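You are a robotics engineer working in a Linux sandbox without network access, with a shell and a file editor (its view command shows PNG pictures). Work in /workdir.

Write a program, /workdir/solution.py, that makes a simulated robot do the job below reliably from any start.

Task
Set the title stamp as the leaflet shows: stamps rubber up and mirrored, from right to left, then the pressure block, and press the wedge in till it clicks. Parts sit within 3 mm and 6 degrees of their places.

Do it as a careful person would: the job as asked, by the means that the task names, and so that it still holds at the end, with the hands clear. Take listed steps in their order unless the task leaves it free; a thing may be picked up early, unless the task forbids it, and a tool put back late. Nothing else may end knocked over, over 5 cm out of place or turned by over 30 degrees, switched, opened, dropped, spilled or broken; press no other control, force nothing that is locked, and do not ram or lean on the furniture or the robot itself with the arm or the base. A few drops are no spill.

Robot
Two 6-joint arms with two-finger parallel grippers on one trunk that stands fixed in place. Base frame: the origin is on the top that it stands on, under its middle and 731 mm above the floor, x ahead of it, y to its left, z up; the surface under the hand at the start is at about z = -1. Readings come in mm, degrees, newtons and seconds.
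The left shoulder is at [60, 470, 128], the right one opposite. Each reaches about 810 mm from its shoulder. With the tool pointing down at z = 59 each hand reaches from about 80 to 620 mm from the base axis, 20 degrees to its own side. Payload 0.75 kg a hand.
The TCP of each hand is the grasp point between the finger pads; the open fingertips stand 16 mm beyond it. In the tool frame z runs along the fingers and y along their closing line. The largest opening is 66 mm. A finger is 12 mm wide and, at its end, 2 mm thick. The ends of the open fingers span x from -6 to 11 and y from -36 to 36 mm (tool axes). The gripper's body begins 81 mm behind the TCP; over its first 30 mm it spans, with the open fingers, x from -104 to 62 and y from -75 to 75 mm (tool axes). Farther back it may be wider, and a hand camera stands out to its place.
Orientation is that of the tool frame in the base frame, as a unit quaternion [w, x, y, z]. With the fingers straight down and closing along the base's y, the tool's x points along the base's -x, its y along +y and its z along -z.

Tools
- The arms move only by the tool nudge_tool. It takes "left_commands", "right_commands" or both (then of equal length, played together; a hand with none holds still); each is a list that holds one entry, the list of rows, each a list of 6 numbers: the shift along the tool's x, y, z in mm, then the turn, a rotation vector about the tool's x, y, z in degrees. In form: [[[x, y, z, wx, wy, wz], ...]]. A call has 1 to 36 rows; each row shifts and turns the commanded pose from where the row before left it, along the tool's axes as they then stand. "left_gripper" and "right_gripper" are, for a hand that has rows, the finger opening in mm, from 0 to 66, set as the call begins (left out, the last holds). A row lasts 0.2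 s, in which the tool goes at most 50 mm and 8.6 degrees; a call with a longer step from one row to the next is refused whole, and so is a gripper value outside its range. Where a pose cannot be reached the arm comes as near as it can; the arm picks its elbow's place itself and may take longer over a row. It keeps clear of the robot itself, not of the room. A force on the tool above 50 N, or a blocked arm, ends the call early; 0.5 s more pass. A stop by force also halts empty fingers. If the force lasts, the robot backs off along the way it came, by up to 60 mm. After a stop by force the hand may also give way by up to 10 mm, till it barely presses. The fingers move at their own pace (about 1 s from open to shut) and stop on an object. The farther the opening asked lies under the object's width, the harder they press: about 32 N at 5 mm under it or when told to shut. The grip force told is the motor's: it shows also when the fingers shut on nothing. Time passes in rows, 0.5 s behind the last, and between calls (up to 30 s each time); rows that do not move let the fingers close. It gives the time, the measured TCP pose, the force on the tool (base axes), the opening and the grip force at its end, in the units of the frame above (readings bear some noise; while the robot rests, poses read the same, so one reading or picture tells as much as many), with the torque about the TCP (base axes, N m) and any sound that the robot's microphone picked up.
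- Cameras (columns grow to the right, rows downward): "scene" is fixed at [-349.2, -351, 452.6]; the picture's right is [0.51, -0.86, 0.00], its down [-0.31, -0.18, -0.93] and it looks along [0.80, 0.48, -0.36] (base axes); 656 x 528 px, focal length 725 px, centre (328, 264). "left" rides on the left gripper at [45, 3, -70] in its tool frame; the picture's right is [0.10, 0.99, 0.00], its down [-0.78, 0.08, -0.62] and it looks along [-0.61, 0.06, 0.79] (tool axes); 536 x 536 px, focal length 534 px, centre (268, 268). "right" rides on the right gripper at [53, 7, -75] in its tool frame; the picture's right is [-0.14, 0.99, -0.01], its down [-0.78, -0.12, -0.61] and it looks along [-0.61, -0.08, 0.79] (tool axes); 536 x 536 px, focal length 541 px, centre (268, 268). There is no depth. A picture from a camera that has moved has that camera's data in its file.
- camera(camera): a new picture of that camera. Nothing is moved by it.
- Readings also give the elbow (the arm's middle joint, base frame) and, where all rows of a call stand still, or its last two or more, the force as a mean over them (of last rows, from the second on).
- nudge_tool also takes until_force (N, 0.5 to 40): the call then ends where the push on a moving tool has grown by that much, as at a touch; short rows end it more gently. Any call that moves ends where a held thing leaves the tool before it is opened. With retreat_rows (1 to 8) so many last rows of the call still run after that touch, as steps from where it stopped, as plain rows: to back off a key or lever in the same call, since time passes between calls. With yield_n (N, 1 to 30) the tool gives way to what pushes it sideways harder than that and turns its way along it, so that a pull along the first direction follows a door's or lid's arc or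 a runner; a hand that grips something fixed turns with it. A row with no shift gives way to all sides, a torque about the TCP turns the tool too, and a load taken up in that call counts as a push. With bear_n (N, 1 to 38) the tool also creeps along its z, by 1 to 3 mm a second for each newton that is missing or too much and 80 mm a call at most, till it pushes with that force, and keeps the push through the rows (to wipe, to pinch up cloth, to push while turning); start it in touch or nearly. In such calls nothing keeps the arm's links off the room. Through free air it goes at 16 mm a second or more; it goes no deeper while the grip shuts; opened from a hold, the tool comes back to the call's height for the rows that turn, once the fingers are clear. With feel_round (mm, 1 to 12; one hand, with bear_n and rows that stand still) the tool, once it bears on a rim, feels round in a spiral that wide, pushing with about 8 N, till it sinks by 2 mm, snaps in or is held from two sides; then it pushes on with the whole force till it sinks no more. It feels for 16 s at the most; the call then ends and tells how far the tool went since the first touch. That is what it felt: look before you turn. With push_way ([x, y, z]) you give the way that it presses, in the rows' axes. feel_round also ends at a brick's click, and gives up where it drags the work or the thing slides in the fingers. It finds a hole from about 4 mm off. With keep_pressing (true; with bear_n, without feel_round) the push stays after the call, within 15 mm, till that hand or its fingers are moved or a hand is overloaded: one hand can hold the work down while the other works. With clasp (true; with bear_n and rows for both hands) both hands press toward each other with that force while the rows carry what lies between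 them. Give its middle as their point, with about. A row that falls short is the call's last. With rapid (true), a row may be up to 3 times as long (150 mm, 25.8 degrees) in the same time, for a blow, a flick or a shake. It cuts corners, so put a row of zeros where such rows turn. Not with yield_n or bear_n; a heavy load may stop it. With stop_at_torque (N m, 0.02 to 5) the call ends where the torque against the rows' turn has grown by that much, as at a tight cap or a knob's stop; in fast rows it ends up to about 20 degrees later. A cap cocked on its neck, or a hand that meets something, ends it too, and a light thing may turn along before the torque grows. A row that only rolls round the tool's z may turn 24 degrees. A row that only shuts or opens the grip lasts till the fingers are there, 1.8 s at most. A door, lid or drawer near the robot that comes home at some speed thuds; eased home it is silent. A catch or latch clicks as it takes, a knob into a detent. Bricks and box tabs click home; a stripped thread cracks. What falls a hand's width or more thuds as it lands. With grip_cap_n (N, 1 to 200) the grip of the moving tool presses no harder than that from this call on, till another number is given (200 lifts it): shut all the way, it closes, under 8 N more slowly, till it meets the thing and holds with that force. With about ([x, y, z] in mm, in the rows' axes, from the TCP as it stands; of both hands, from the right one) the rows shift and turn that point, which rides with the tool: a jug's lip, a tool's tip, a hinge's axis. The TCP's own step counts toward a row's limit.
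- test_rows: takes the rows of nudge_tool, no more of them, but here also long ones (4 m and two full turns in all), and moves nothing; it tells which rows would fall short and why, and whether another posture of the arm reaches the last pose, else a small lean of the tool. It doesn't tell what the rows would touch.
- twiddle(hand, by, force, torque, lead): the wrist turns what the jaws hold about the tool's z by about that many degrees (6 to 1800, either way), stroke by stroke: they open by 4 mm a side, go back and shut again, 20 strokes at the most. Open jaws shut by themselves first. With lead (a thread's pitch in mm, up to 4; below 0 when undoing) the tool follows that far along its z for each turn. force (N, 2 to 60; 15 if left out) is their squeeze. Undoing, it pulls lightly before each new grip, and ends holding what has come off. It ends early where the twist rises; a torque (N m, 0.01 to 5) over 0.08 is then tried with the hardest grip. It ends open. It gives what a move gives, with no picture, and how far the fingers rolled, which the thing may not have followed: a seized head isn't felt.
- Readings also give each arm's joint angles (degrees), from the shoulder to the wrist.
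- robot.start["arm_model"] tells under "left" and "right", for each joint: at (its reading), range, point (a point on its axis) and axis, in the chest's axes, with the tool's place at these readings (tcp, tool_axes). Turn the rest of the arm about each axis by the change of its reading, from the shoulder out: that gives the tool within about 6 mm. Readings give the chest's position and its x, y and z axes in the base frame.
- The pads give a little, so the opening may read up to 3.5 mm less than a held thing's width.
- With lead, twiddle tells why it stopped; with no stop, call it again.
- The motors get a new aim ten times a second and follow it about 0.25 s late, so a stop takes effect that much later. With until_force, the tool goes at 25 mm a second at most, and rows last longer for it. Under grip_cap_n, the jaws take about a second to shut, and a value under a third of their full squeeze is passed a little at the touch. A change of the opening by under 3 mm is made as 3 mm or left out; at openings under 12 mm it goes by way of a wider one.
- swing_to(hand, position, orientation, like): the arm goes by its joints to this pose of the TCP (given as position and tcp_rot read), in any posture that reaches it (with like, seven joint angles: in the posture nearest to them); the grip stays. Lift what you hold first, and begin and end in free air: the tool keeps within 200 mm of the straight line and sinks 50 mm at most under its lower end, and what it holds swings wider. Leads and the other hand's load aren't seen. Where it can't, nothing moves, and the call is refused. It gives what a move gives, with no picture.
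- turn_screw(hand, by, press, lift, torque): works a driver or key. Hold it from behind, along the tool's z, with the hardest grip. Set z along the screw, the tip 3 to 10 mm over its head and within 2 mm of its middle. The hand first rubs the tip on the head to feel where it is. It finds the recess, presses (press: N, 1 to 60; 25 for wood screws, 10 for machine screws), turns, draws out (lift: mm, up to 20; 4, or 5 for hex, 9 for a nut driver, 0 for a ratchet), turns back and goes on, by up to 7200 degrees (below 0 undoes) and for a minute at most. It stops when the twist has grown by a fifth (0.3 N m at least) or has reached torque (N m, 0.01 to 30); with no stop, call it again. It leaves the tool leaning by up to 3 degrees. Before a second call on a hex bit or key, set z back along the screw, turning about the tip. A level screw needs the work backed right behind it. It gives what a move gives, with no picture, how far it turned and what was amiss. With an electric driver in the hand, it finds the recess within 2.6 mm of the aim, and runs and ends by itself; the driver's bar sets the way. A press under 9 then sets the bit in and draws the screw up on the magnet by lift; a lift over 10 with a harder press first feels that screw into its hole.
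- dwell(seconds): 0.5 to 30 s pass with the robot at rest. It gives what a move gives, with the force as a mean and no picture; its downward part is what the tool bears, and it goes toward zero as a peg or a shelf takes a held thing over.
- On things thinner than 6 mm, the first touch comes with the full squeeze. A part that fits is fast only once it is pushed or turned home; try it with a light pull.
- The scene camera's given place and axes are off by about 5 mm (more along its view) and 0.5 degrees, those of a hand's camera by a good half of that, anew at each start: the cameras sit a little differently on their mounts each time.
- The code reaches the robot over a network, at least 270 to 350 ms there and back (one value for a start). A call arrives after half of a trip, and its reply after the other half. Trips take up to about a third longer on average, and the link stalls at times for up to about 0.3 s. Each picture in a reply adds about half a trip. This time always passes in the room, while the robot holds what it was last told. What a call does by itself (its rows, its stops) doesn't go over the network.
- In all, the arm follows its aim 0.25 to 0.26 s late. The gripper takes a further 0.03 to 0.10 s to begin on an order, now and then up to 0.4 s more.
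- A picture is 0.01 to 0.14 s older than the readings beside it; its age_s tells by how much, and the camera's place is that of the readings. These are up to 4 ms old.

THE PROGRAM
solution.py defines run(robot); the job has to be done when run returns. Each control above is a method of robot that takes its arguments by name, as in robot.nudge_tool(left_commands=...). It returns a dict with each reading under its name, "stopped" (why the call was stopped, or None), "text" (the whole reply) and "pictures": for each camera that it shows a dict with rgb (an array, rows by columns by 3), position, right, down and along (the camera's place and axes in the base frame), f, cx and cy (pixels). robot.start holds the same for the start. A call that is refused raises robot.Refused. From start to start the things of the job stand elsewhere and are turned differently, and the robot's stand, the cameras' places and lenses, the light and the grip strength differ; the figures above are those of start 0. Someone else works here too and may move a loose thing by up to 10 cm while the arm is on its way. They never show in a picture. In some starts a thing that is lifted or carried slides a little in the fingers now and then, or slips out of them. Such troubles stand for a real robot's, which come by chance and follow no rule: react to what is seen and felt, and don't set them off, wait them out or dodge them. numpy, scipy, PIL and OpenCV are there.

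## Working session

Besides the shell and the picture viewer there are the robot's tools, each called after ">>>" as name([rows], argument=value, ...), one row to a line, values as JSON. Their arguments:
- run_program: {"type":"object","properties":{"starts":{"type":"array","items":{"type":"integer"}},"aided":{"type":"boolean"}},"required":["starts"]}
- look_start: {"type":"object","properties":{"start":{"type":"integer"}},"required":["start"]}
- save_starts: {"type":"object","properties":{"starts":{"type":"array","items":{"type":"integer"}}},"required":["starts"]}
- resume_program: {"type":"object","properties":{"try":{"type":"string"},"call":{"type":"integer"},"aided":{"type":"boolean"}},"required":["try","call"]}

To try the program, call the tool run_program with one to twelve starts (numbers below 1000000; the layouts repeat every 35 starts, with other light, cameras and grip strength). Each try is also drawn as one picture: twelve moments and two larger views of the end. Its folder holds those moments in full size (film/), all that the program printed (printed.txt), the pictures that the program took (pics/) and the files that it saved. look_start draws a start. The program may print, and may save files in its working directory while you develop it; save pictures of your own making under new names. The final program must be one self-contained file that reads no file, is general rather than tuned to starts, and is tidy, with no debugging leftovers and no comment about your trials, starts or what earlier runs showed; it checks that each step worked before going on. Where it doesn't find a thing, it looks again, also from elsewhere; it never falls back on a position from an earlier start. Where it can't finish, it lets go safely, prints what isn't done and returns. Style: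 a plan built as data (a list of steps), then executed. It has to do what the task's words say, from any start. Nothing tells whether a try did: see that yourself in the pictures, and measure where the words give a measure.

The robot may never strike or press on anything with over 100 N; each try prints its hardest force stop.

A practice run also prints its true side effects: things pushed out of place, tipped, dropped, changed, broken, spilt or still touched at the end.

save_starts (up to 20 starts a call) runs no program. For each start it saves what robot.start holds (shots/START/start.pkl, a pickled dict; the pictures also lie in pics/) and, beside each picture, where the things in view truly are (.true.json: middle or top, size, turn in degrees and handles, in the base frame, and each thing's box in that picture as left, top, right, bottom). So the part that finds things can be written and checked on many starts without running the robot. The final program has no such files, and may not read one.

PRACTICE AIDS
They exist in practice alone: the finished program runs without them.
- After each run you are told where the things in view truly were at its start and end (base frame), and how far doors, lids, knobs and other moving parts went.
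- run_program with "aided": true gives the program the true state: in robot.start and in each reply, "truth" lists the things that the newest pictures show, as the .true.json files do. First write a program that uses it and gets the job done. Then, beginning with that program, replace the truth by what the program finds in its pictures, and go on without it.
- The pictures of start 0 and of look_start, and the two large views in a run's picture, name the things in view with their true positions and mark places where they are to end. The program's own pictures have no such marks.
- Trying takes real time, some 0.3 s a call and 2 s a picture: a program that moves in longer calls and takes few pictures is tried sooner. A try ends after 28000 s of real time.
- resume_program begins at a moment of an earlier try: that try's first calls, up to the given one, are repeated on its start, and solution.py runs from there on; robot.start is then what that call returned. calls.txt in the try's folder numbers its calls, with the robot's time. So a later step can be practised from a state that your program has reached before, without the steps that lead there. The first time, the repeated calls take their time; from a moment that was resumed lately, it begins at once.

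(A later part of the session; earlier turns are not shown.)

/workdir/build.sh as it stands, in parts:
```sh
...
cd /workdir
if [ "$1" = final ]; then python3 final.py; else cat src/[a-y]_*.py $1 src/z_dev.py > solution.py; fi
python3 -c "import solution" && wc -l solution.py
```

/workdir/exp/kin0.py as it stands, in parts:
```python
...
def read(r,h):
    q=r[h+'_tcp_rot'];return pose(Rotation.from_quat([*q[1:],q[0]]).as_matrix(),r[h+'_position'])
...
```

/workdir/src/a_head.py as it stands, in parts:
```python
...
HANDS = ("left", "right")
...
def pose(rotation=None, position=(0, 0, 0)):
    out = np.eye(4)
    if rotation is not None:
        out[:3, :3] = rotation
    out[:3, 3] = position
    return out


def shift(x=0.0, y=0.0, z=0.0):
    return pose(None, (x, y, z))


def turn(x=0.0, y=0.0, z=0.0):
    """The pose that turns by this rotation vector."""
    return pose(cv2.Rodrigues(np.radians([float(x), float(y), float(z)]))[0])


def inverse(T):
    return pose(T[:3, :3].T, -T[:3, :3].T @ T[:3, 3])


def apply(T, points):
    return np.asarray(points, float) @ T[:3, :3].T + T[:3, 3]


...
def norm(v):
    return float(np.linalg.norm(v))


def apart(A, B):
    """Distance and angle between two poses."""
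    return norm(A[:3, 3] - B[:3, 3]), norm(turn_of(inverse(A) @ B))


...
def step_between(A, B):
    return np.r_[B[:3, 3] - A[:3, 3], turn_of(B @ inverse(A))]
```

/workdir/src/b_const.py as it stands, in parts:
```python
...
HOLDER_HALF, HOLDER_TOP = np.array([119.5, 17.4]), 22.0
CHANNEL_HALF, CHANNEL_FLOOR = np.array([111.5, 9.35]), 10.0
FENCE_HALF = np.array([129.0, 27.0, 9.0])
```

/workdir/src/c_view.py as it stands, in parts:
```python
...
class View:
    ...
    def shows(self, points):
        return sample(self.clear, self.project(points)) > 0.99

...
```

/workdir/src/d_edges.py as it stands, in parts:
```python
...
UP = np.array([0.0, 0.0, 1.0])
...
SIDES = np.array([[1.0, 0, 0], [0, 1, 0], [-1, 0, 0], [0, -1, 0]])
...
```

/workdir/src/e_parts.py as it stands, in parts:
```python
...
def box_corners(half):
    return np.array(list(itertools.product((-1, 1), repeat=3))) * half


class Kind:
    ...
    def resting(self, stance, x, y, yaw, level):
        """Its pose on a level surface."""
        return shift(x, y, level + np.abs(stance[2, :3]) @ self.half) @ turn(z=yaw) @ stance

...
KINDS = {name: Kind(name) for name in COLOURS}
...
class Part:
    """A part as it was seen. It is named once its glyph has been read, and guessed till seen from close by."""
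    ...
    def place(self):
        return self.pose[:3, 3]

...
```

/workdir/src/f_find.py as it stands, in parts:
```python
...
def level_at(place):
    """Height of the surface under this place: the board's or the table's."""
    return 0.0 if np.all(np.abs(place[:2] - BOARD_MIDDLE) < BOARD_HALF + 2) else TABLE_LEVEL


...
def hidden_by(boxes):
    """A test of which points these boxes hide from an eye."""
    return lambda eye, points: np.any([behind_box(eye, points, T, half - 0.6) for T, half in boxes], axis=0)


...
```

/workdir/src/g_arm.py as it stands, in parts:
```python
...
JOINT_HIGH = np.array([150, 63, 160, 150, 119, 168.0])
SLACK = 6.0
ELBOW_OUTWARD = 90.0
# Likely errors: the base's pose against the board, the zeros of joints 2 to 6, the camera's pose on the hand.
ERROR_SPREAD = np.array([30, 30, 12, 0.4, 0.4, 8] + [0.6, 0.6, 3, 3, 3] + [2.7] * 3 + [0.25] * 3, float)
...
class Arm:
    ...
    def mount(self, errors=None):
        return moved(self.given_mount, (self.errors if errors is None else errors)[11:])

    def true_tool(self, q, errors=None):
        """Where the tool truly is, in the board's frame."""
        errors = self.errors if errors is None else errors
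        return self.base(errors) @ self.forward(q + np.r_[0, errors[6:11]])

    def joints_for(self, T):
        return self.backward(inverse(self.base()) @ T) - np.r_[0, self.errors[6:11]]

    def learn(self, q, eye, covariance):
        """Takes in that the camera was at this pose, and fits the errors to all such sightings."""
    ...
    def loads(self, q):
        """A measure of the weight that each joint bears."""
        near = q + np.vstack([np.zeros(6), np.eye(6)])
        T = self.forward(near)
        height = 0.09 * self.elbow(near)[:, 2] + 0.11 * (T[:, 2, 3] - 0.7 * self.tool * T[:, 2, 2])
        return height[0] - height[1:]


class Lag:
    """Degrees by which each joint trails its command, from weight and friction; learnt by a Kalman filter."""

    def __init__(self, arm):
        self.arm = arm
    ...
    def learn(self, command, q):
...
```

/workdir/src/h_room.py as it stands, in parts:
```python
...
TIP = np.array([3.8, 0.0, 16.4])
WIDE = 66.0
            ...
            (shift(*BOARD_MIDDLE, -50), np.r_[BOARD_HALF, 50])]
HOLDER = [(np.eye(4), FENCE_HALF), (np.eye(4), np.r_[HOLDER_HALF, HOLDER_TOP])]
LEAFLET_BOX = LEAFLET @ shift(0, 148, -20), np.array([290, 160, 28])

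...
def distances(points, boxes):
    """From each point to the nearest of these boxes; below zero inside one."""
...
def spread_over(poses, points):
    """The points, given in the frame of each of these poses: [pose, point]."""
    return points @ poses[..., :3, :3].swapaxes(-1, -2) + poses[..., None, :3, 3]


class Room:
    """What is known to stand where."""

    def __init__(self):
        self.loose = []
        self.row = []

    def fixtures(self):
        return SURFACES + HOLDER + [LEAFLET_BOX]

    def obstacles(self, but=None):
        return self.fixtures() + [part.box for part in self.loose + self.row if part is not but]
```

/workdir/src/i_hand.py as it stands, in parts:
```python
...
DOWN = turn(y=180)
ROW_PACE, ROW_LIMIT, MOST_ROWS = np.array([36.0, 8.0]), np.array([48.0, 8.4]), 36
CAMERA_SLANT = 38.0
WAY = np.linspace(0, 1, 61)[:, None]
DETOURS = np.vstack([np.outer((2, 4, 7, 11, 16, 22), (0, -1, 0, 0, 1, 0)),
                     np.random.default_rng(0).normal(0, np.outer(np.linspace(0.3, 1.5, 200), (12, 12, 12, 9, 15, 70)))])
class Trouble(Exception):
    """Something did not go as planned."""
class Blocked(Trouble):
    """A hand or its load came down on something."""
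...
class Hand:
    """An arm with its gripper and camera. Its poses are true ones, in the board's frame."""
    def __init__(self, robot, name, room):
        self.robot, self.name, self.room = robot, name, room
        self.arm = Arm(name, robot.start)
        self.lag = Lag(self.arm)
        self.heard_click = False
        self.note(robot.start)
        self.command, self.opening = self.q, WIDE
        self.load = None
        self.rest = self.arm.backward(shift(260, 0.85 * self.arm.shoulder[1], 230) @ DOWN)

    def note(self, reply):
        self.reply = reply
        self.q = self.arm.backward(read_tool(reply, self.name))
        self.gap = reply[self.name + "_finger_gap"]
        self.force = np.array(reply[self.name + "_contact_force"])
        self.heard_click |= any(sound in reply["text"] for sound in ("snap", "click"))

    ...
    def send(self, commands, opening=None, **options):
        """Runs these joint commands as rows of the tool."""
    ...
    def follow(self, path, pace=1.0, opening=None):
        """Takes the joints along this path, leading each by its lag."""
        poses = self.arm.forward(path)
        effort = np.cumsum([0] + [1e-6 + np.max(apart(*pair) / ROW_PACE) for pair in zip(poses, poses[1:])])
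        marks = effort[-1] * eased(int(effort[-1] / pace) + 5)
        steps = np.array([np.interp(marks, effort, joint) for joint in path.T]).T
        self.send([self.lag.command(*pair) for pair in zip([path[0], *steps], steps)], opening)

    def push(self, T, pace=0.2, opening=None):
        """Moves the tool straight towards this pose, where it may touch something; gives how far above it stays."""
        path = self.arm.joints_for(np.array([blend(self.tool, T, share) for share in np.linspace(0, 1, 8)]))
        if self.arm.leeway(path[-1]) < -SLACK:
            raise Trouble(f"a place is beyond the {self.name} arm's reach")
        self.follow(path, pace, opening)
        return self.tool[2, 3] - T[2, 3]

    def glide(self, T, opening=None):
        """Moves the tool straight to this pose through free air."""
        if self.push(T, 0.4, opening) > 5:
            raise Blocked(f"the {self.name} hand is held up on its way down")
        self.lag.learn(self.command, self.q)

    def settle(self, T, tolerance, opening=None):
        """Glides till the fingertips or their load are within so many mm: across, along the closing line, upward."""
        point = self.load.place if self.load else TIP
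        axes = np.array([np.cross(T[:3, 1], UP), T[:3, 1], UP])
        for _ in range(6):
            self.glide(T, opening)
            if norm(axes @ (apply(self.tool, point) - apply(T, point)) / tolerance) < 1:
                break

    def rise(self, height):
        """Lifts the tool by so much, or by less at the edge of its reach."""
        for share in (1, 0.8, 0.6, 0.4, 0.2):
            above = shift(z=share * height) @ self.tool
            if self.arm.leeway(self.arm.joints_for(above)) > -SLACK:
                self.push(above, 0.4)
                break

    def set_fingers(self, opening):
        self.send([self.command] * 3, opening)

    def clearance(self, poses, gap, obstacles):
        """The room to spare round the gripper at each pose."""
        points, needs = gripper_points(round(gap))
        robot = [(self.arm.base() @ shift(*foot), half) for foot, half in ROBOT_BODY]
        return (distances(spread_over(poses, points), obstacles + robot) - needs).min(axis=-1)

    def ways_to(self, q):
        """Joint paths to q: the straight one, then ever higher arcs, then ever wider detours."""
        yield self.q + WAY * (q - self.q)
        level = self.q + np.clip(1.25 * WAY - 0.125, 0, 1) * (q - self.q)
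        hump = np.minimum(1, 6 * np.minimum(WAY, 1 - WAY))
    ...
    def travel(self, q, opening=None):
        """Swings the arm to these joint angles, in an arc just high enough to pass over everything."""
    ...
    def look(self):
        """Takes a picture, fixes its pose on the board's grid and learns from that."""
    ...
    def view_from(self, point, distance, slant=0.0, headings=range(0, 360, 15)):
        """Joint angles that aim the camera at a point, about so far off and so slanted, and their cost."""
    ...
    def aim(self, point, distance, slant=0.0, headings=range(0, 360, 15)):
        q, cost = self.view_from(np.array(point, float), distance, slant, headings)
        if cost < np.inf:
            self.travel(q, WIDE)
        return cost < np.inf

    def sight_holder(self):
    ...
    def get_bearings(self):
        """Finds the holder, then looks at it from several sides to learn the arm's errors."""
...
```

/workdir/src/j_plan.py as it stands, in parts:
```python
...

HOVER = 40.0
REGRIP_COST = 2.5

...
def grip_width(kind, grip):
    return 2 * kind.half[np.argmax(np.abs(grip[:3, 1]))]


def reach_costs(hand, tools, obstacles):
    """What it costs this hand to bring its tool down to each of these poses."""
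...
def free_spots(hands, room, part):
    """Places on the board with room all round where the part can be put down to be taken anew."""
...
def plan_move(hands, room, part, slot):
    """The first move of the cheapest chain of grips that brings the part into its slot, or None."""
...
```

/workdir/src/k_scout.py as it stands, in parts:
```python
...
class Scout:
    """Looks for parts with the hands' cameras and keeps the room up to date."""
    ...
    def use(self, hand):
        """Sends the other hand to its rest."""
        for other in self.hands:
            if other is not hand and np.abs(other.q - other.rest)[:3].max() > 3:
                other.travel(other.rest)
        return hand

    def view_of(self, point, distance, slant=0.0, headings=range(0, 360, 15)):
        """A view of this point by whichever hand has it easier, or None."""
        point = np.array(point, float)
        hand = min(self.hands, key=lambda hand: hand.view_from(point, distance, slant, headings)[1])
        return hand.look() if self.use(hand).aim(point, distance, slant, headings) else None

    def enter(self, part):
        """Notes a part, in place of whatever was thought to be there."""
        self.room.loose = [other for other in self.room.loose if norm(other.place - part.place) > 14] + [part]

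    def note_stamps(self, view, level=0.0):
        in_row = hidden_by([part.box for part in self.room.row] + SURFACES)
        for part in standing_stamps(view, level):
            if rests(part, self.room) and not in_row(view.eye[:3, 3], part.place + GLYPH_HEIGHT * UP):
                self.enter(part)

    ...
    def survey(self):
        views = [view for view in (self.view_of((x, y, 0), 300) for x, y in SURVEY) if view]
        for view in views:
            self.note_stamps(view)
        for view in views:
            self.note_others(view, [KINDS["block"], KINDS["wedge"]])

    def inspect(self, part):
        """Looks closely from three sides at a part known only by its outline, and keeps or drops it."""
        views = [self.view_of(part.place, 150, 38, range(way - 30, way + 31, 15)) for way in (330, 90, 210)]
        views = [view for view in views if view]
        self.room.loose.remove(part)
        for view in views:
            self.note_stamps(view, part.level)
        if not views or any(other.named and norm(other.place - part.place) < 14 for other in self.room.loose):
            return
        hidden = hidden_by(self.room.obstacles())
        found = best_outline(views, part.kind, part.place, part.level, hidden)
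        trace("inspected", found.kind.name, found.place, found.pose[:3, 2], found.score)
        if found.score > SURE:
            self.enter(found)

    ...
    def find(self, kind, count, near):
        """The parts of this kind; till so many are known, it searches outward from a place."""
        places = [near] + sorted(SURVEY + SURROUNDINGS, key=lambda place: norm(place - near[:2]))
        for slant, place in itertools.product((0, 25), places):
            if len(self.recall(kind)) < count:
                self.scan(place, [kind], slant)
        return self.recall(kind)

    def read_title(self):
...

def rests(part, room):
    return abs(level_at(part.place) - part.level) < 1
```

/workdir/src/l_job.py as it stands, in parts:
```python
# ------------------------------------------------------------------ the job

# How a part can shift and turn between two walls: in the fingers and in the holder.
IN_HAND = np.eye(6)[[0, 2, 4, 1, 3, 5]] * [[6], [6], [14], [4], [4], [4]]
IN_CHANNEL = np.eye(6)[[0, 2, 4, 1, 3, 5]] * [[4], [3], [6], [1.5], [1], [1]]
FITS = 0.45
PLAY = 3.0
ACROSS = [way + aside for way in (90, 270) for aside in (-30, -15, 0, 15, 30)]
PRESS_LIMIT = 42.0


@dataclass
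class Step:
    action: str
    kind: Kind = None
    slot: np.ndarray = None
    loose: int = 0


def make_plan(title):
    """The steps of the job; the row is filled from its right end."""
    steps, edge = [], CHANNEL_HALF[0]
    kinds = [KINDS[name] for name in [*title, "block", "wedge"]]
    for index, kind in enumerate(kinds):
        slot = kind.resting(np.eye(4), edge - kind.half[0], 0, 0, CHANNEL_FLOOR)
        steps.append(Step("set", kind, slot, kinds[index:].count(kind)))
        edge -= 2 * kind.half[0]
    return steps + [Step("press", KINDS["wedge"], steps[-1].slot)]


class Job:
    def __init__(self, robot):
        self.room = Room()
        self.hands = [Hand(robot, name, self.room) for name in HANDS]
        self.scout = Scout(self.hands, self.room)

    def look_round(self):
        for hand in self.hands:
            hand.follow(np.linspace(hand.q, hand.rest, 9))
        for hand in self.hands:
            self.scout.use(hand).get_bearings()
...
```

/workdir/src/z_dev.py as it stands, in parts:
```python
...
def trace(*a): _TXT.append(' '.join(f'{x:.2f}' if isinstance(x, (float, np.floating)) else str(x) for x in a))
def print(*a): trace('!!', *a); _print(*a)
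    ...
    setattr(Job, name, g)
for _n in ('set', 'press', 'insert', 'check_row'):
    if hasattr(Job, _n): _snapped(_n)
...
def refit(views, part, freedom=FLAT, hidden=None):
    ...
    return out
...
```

View /workdir/view/a.png

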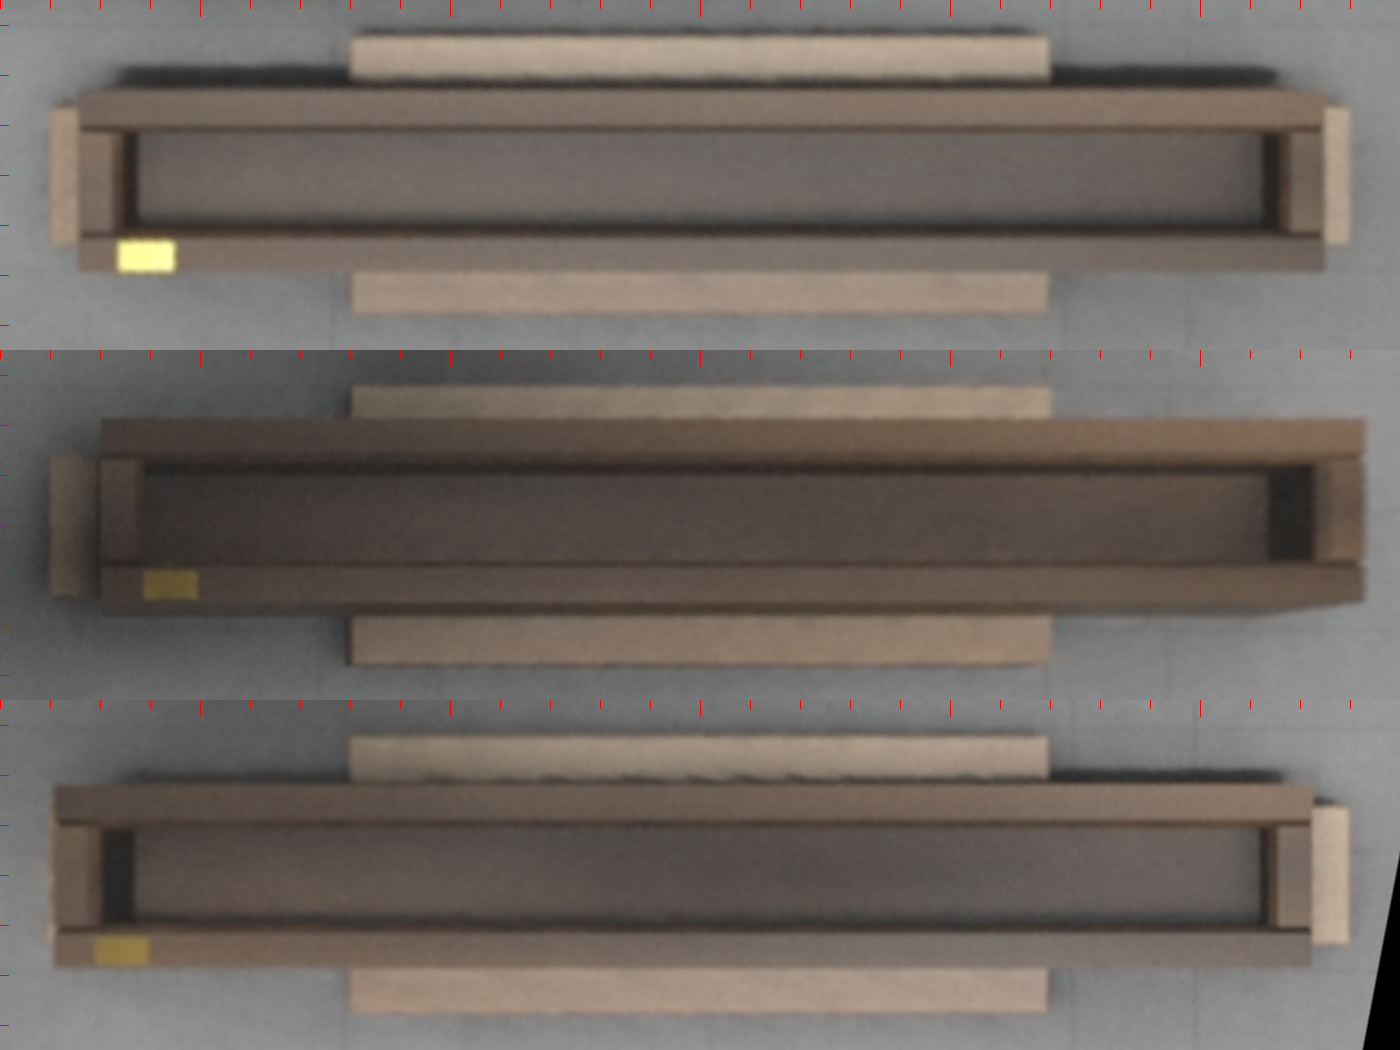

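```bash
cd /workdir && cat > ed.py <<'E'
def sub(f,a,b,n=1):
    s=open('/workdir/src/'+f).read();assert s.count(a)==n,(f,a,s.count(a));open('/workdir/src/'+f,'w').write(s.replace(a,b))
def between(f,a,b,new):
    s=open('/workdir/src/'+f).read();i=s.index(a);j=s.index(b,i) if b else len(s);open('/workdir/src/'+f,'w').write(s[:i]+new+s[j:])
E
python3 - <<'E'
from ed import *
sub('b_const.py','FENCE_HALF = np.array([129.0, 27.0, 9.0])\n','')
sub('h_room.py','''HOLDER = [(np.eye(4), FENCE_HALF), (np.eye(4), np.r_[HOLDER_HALF, HOLDER_TOP])]
''','''FENCES = [(np.eye(4), np.array([70, 28, 8])), (np.eye(4), np.array([130, 14, 8]))]
WALLS = [(shift(*side * (HOLDER_HALF + CHANNEL_HALF) / 2),
          np.r_[np.where(side, (HOLDER_HALF - CHANNEL_HALF) / 2, HOLDER_HALF), HOLDER_TOP]) for side in SIDES[:, :2]]
HOLDER = FENCES + WALLS + [(np.eye(4), np.r_[HOLDER_HALF, CHANNEL_FLOOR])]
''')
sub('g_arm.py','''SLACK = 6.0
''','''SLACK = 6.0
STIFFNESS = np.array([3800, 3800, 3800, 800, 800, 800.0])  # N mm a degree
''')
sub('g_arm.py','''        return height[0] - height[1:]
''','''        return height[0] - height[1:]

    def strain(self, q):
        """Degrees by which each joint's command has to lead for the fingertips to push straight down with 1 N."""
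        height = spread_over(self.true_tool(q + np.vstack([np.zeros(6), np.eye(6)])), TIP[None])[:, 0, 2]
        return np.degrees(height[0] - height[1:]) / STIFFNESS
''')
between('i_hand.py','    def glide(self','    def rise(self','''    def settle(self, T, tolerance, opening=None):
        """Moves through free air till the fingertips or their load are within so many mm of this pose.

        The tolerance holds across the closing line, along it and upward."""
        point = self.load.place if self.load else TIP
        axes = np.array([np.cross(T[:3, 1], UP), T[:3, 1], UP])
        for lagging in (9, 5, 5, 5, 5, 5):
            if self.push(T, 0.4, opening) > lagging:
                raise Blocked(f"the {self.name} hand is held up on its way down")
            self.lag.learn(self.command, self.q)
            if norm(axes @ (apply(self.tool, point) - apply(T, point)) / tolerance) < 1:
                break

    def bear_down(self, T, most):
        """Sets the shut fingertips down at this pose and pushes harder and harder, up to a click or so many N."""
        self.travel(self.arm.joints_for(shift(z=25) @ T), 0)
        self.settle(shift(z=5) @ T, (1, 1, 2))
        self.push(T)
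        lag, aim = self.command - self.arm.joints_for(T), T
        for force in np.arange(0, most + 1, 2):
            q = self.arm.joints_for(aim)
            self.send(np.linspace(self.command, q + lag + force * self.arm.strain(q), 4)[1:])
            drift = apply(self.tool, TIP) - apply(T, TIP)
            trace("  press", force, drift, self.reply[self.name + "_contact_force"])
            if self.heard_click or norm(drift[:2]) > 5:
                break
            aim = shift(*-0.5 * drift[:2]) @ aim
        self.rise(HOVER)

''')
sub('i_hand.py','''        self.force = np.array(reply[self.name + "_contact_force"])
''','')
sub('i_hand.py','''        q, cost = self.view_from(np.array(point, float), distance, slant, headings)
        if cost < np.inf:
            self.travel(q, WIDE)
        return cost < np.inf
''','''        """Brings the camera there; tells whether that could be done."""
        q, cost = self.view_from(np.array(point, float), distance, slant, headings)
        try:
            if cost < np.inf:
                self.travel(q, WIDE)
        except Trouble as trouble:
            print(f"A view is left out: {trouble}")
            return False
        return cost < np.inf
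''')
sub('i_hand.py','CAMERA_SLANT = 38.0\n','CAMERA_SLANT = 38.0\nHOVER = 40.0\n')
sub('j_plan.py','HOVER = 40.0\n','')
sub('k_scout.py','''def rests(part, room):
    return abs(level_at(part.place) - part.level) < 1
''','''def rests(part):
    """Whether the part can be as it is seen: on the board or the table, and not inside the holder."""
    core = apply(part.pose, box_corners(part.kind.half - 3))
    return abs(level_at(part.place) - part.level) < 1 and distances(core, HOLDER).min() > 0
''')
sub('k_scout.py','rests(part, self.room)','rests(part)',2)
sub('k_scout.py','''        hand = min(self.hands, key=lambda hand: hand.view_from(point, distance, slant, headings)[1])
        return hand.look() if self.use(hand).aim(point, distance, slant, headings) else None
''','''        costs = [hand.view_from(point, distance, slant, headings)[1] for hand in self.hands]
        hand = self.hands[np.argmin(costs)]
        return hand.look() if min(costs) < np.inf and self.use(hand).aim(point, distance, slant, headings) else None

    def views_of(self, point, distance, ways):
        """Slanted views of this point, looking about these ways."""
        views = [self.view_of(point, distance, 38, range(way - 30, way + 31, 15)) for way in ways]
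        return [view for view in views if view]
''')
sub('k_scout.py','''        views = [self.view_of(part.place, 150, 38, range(way - 30, way + 31, 15)) for way in (330, 90, 210)]
        views = [view for view in views if view]
''','''        views = self.views_of(part.place, 150, (330, 90, 210))
''')
open('src/l_job.py','w').write('''
# ------------------------------------------------------------------ the job

# How a part can shift and turn between two walls: in the fingers and in the holder.
IN_HAND = np.eye(6)[[0, 2, 4, 1, 3, 5]] * [[6], [6], [14], [4], [4], [4]]
IN_CHANNEL = np.eye(6)[[0, 2, 4, 1, 3, 5]] * [[4], [3], [6], [1.5], [1], [1]]
FITS = 0.45
PLAY = 3.0
SEATED = (2.5, 5)
ACROSS = [way + aside for way in (90, 270) for aside in (-30, -15, 0, 15, 30)]
PRESS_LIMIT = 40.0
MOST_MOVES = 24


@dataclass
class Step:
    """What to do with which part, where it belongs, and how many of its kind are then still loose."""
    action: str
    kind: Kind = None
    slot: np.ndarray = None
    loose: int = 0

    def __str__(self):
        return f"{self.action} the {self.kind.name if self.kind else 'row'}"


def make_plan(title):
    """The steps of the job; the row is filled from its right end."""
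    steps, edge = [], CHANNEL_HALF[0]
    kinds = [KINDS[name] for name in [*title, "block", "wedge"]]
    for index, kind in enumerate(kinds):
        slot = kind.resting(np.eye(4), edge - kind.half[0], 0, 0, CHANNEL_FLOOR)
        steps.append(Step("set", kind, slot, kinds[index:].count(kind)))
        edge -= 2 * kind.half[0]
    return steps + [Step("press", KINDS["wedge"], steps[-1].slot), Step("check")]


def sits_in(part, slot, leeway=SEATED):
    return part.score > FITS and np.all(np.less(apart(slot, part.pose), leeway))


class Job:
    def __init__(self, robot):
        self.room = Room()
        self.hands = [Hand(robot, name, self.room) for name in HANDS]
        self.scout = Scout(self.hands, self.room)
        self.slots = []

    def look_round(self):
        """Finds the holder and the parts; gives the title that the leaflet shows."""
        for hand in self.hands:
            hand.follow(np.linspace(hand.q, hand.rest, 9))
        for hand in self.hands:
            self.scout.use(hand).get_bearings()
        title = self.scout.read_title()
        self.scout.survey()
        trace([(p.kind.name, *np.round(p.place[:2]).tolist()) for p in self.room.loose], title)
        return title

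    def pick(self, hand, part, grip):
        """Takes the part by this grip and lifts it."""
        self.scout.use(hand).travel(hand.arm.joints_for(shift(z=HOVER) @ part.pose @ grip), WIDE)
        self.room.loose.remove(part)
        part = self.confirm(hand, part)
        tool, near = part.pose @ grip, HOLDER + [other.box for other in self.room.loose + self.room.row]
        openings = grip_width(part.kind, grip) + np.array([20, 16, 12, 8])
        opening = next((gap for gap in openings if hand.clearance(tool, gap, near) > 2), openings[-1])
        hand.settle(shift(z=20) @ tool, (2.5, 2, 4), opening)
        part = self.confirm(hand, part)
        hand.settle(part.pose @ grip, (1.2, 1.5, 1.2))
        hand.set_fingers(0)
        if abs(hand.gap - grip_width(part.kind, grip) + 1.5) > 3:
            raise Trouble(f"the fingers shut to {hand.gap} mm")
        hand.load = Part(part.kind, inverse(hand.tool) @ part.pose, named=part.named)
        hand.load.pose[1, 3] = 0
        hand.rise(HOVER)
        self.gauge(hand)

    def confirm(self, hand, part):
        """The part as the camera above it shows it now."""
        view, hidden = hand.look(), hidden_by(self.room.obstacles())
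        part = refit([view], part, hidden=hidden)
        if part.score < FITS:
            raise Trouble("it is no longer where it was")
        return part

    def gauge(self, hand):
        """Measures how the part sits in the fingers; gives the tool's pose in the part's frame."""
        if hand.gap < 4:
            raise Trouble("it has left the fingers")
        view = hand.look()
        view.eye = hand.arm.mount()
        load = refit([view], hand.load, IN_HAND)
        if load.score < FITS:
            raise Trouble("it sits askew in the fingers")
        hand.load = load
        return inverse(load.pose)

    def let_go(self, hand):
        hand.set_fingers(min(hand.gap + 12, WIDE))
        hand.load = None
        hand.rise(HOVER)

    def put_down(self, hand, stop):
        """Sets the held part down on the board, to be taken anew."""
        hand.travel(hand.arm.joints_for(shift(z=HOVER) @ stop @ inverse(hand.load.pose)))
        tool = stop @ self.gauge(hand)
        hand.settle(shift(z=6) @ tool, (3, 3, 2))
        hand.push(shift(z=-1) @ tool)
        kind, named = hand.load.kind, hand.load.named
        part = Part(kind, shift(*(hand.tool - tool)[:2, 3]) @ stop, named=named, guessed=kind.is_stamp and not named)
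        self.let_go(hand)
        self.scout.enter(part)

    def insert(self, hand, slot):
        """Lowers the held part into the holder a little left of the row and slides it up to the row."""
        kind, row = hand.load.kind, self.room.row
        edge = row[-1].place[0] - row[-1].kind.half[0] if row else CHANNEL_HALF[0]
        beside = shift(x=min(edge - kind.half[0] - slot[0, 3], 0) - PLAY) @ slot
        entry = shift(x=max(kind.half[0] + 0.5 - CHANNEL_HALF[0] - beside[0, 3], 0)) @ beside
        hand.travel(hand.arm.joints_for(shift(z=HOVER) @ beside @ inverse(hand.load.pose)))
        for dodge in (shift(), shift(-1.5, 0.8), shift(1.2, -0.8)):
            self.room.clicked = False
            try:
                hand.settle(shift(z=34) @ beside @ self.gauge(hand), (1.5, 2, 3))
                hand.settle(shift(z=17) @ beside @ inverse(hand.load.pose), 9)
                grip = self.gauge(hand)
                hand.settle(shift(z=16) @ dodge @ entry @ grip, (1.1, 0.7, 2))
                trace("  rim", step_between(entry, hand.tool @ hand.load.pose))
                short = hand.push(shift(z=0.5) @ dodge @ entry @ grip)
                trace("  in", step_between(entry, hand.tool @ hand.load.pose), hand.reply[hand.name + "_contact_force"])
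                if short < 5:
                    break
            except Blocked as trouble:
                print(f"{kind.name}: {trouble}")
            hand.rise(slot[2, 3] + HOVER - apply(hand.tool, hand.load.place)[2])
        else:
            raise Trouble("it does not go into the holder")
        if kind.name != "wedge":
            hand.push(shift(x=2.5) @ slot @ grip)
            trace("  slid", step_between(slot, hand.tool @ hand.load.pose), hand.reply[hand.name + "_contact_force"])
        self.let_go(hand)

    def check_seat(self, kind, slot):
        """Looks at the slot from the side, in doubt from both sides, and adds the part to the row if it sits there."""
        meant, hidden = Part(kind, slot, named=kind.is_stamp), hidden_by(self.room.obstacles())
        leeway = (5, 7) if kind.name == "wedge" else SEATED
        view = self.scout.view_of(meant.place, 150, 38, ACROSS) or self.scout.view_of(meant.place, 150)
        if not view:
            raise Trouble("its slot cannot be seen")
        part = refit([view], meant, IN_CHANNEL, hidden)
        if not sits_in(part, slot, leeway):
            part = refit([view, *self.scout.views_of(meant.place, 150, (90, 270))], meant, IN_CHANNEL, hidden)
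        if part.score < FITS:
            raise Trouble("it is not in its slot")
        if not sits_in(part, slot, leeway):
            self.scout.enter(part)
            raise Trouble("it does not sit right")
        self.room.row.append(part)
        self.slots.append(slot)

    def lay_aside(self, hand):
        """Lowers the held part, turned as it is, onto a free spot of the board."""
        hand.rise(HOVER)
        corners = apply(hand.tool, hand.load.corners)
        lowered = shift(*-corners.mean(axis=0)[:2], -corners[:, 2].min()) @ hand.tool
        tools = np.array([shift(*spot[:2]) @ turn(z=yaw) @ lowered
                          for spot in free_spots(self.hands, self.room, None) for yaw in range(0, 360, 30)])
        tool = tools[np.argmin(reach_costs(hand, tools, self.room.obstacles()))]
        hand.travel(hand.arm.joints_for(shift(z=HOVER) @ tool))
        hand.push(tool)

    def recover(self, hand):
        """Brings the hand back into free air, with nothing in it."""
        for _ in range(3):
            try:
                if hand.load and hand.gap > 4:
                    self.lay_aside(hand)
                if hand.opening < WIDE:
                    self.let_go(hand)
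                return
            except Trouble as trouble:
                print(f"While freeing the hand: {trouble}")
        raise Trouble(f"the {hand.name} hand cannot be freed")

    def set(self, step):
        """Brings a part into its slot, by as many grips as that takes."""
        last_seen = step.slot[:3, 3]
        for _ in range(MOST_MOVES):
            parts = sorted(self.scout.find(step.kind, step.loose, last_seen), key=lambda p: norm(p.place - last_seen))
            if not parts:
                raise Trouble("it is nowhere to be seen")
            move = plan_move(self.hands, self.room, parts[0], step.slot)
            if not move:
                raise Trouble("no hand can get at it")
            trace(step.kind.name, parts[0].place, move.hand.name, move.goal[:3, 3], (parts[0].pose @ move.grip)[:3, 2], (move.goal @ move.grip)[:3, 2], (move.goal @ move.grip)[:3, 0])
            try:
                self.pick(move.hand, parts[0], move.grip)
                if move.final:
                    self.insert(move.hand, move.goal)
                else:
                    self.put_down(move.hand, move.goal)
            except Trouble as trouble:
                print(f"{step.kind.name}: {trouble}")
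                dropped = apply(move.hand.tool, TIP) if move.hand.gap < 4 else None
                self.recover(move.hand)
                last_seen = apply(move.hand.tool, TIP)
                continue
            last_seen = move.goal[:3, 3]
            if move.final:
                try:
                    return self.check_seat(step.kind, move.goal)
                except Trouble as trouble:
                    print(f"{step.kind.name}: {trouble}")
        raise Trouble("it cannot be brought into its slot")

    def press(self, step):
        """Pushes the wedge's head straight down till it clicks."""
        for _ in range(3):
            if self.room.clicked:
                return
            wedge = self.room.row[-1]
            head = apply(wedge.pose, wedge.kind.half * UP)
            tools = np.array([shift(*head) @ turn(z=heading) @ DOWN @ turn(y=lean) @ shift(*-TIP)
                              for heading in range(0, 360, 15) for lean in range(-30, 31, 5)])
            costs = [reach_costs(hand, tools, self.room.fixtures()) + 0.2 * np.abs(tools[:, 0, 0]) for hand in self.hands]
            which, best = np.unravel_index(np.argmin(costs), np.shape(costs))
            self.scout.use(self.hands[which]).bear_down(tools[best], PRESS_LIMIT)
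            if not self.room.clicked:
                self.room.row.pop()
                self.check_seat(step.kind, self.slots.pop())
        if not self.room.clicked:
            raise Trouble("it does not click")

    def check(self, step):
        """Looks over the whole row from both sides."""
        views = [view for x in (-55, 55) for view in self.scout.views_of((x, 0, 30), 200, (90, 270))]
        wrong = []
        for part, slot in zip(self.room.row, self.slots):
            meant = Part(part.kind, slot, named=part.named)
            if not views or not sits_in(refit(views, meant, IN_CHANNEL, hidden_by(self.room.obstacles(but=part))), slot, (3, 6)):
                wrong.append(part.kind.name)
        if wrong:
            raise Trouble(f"{', '.join(wrong)} cannot be seen to sit right")

    def stand_clear(self):
        for hand in self.hands:
            try:
                if hand.load:
                    self.recover(hand)
                hand.travel(hand.rest, WIDE)
            except Trouble as trouble:
                print(f"The {hand.name} hand is not back at rest: {trouble}")


def carry_out(job, steps):
    for index, step in enumerate(steps):
        try:
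            getattr(job, step.action)(step)
        except Trouble as trouble:
            raise Trouble(f"cannot {step}: {trouble}. Not done: {', '.join(map(str, steps[index:]))}") from None


def run(robot):
    job = Job(robot)
    try:
        carry_out(job, make_plan(job.look_round()))
        print("The title is set and the wedge has clicked.")
    except (Trouble, robot.Refused) as trouble:
        print(f"The title stamp is not finished: {trouble}.")
    job.stand_clear()
''')
sub('i_hand.py','''        self.heard_click = False
''','')
sub('i_hand.py','self.heard_click','self.room.clicked',2)
sub('h_room.py','''    """What is known to stand where."""''','''    """What is known to stand where, and whether the wedge has been heard to click."""''')
sub('h_room.py','''        self.row = []
''','''        self.row = []
        self.clicked = False
''')
sub('l_job.py','''                dropped = apply(move.hand.tool, TIP) if move.hand.gap < 4 else None
''','')
sub('z_dev.py',"'check_row'","'check'")
E
./build.sh; cat t16.py | head -40
```

```text
1686 solution.py
from dev import *
import json
class R:
    def __init__(s,n): s.start=pickle.load(open(f'shots/{n}/start.pkl','rb'))
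def layout(n):
    T={}
    for f in glob.glob(f'shots/{n}/pics/*.true.json'):
        for t in json.load(open(f))['things']:
            if 'size' in t: T[(t['name'],*t['centre'])]=t
    T=list(T.values());H=[t for t in T if t['name']=='stamp holder'][0];B=shift(*H['centre'][:2],H['foot_top_z'][0])@turn(z=H['yaw']);P=[]
    for t in T:
        if max(t['size'])>40: continue
        k=KINDS[{'letter':'M','spare':'A','pressure':'block','locking':'wedge'}.get(t['name'].split()[0],t['name'].split()[0])]
        X=inverse(B)@shift(*t['centre'])@turn(z=t['yaw'])
        P.append(Part(k,k.resting(turn(y=-t['tilt']),*X[:2,3],turn_of(X)[2],level_at(X[:3,3])),named=k.is_stamp and not t['tilt']))
    return B,P
if __name__=='__main__':
  for n in range(35):
    B,P=layout(n);room=Room();room.loose=P;hands=[Hand(R(n),h,room) for h in HANDS];out=[];t0=time.time()
    for h in hands: h.arm.rough_base=inverse(B)
    for name,x in(('M',102.5),('heart',12.5),('star',-41.5),('M',-77.5),('block',-93.5),('wedge',-106)):
        ps=[p for p in room.loose if p.kind.name==name]
        if not ps: continue
        p=max(ps,key=lambda p:-p.place[0]*x);slot=shift(x,0,10+p.kind.half[2]+(6 if name=='wedge' else 0));txt=name[0]+':'
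        if name=='block': room.loose=[q for q in room.loose if q.kind.name in('A','block','wedge')]
        for i in range(5):
            m=plan_move(hands,room,p,slot)
            if not m: txt+='FAIL';break
            tl=lambda T:round(np.degrees(np.arccos(min(1,-(T@m.grip)[2,2]))))
            txt+=f"{m.hand.name[0]}{tl(p.pose)}>{tl(m.goal)} "
            if m.final: break
            p.pose=m.goal;p.named=p.upright and p.kind.is_stamp
        room.loose.remove(p);out.append(txt)
    print(n,B[:2,3],''.join(out),round(time.time()-t0))
```

```bash
cd /workdir && ls && wc -l src/* && cat build.sh
```

```text
build.sh
dev.py
ed.py
exp
eyes.pkl
glyphs.pkl
k0.py
mont.py
pics
rep.py
resume.py
rf.py
runs
shots
solution.py
src
start0
survey.py
survey2.py
t14.py
t15.py
t16.py
t17.py
t18.py
t19.py
t20.py
t21.py
t22.py
t23.py
t24.py
tops.pkl
view
   65 src/a_head.py
   11 src/b_const.py
  198 src/c_view.py
  117 src/d_edges.py
  158 src/e_parts.py
  179 src/f_find.py
  138 src/g_arm.py
   68 src/h_room.py
  232 src/i_hand.py
   79 src/j_plan.py
  110 src/k_scout.py
  270 src/l_job.py
   61 src/z_dev.py
 1686 total
#!/bin/bash
# usage: build.sh [experiment file]  -> dev build;  build.sh final -> clean build
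cd /workdir
if [ "$1" = final ]; then python3 final.py; else cat src/[a-y]_*.py $1 src/z_dev.py > solution.py; fi
python3 -c "import solution" && wc -l solution.py
```

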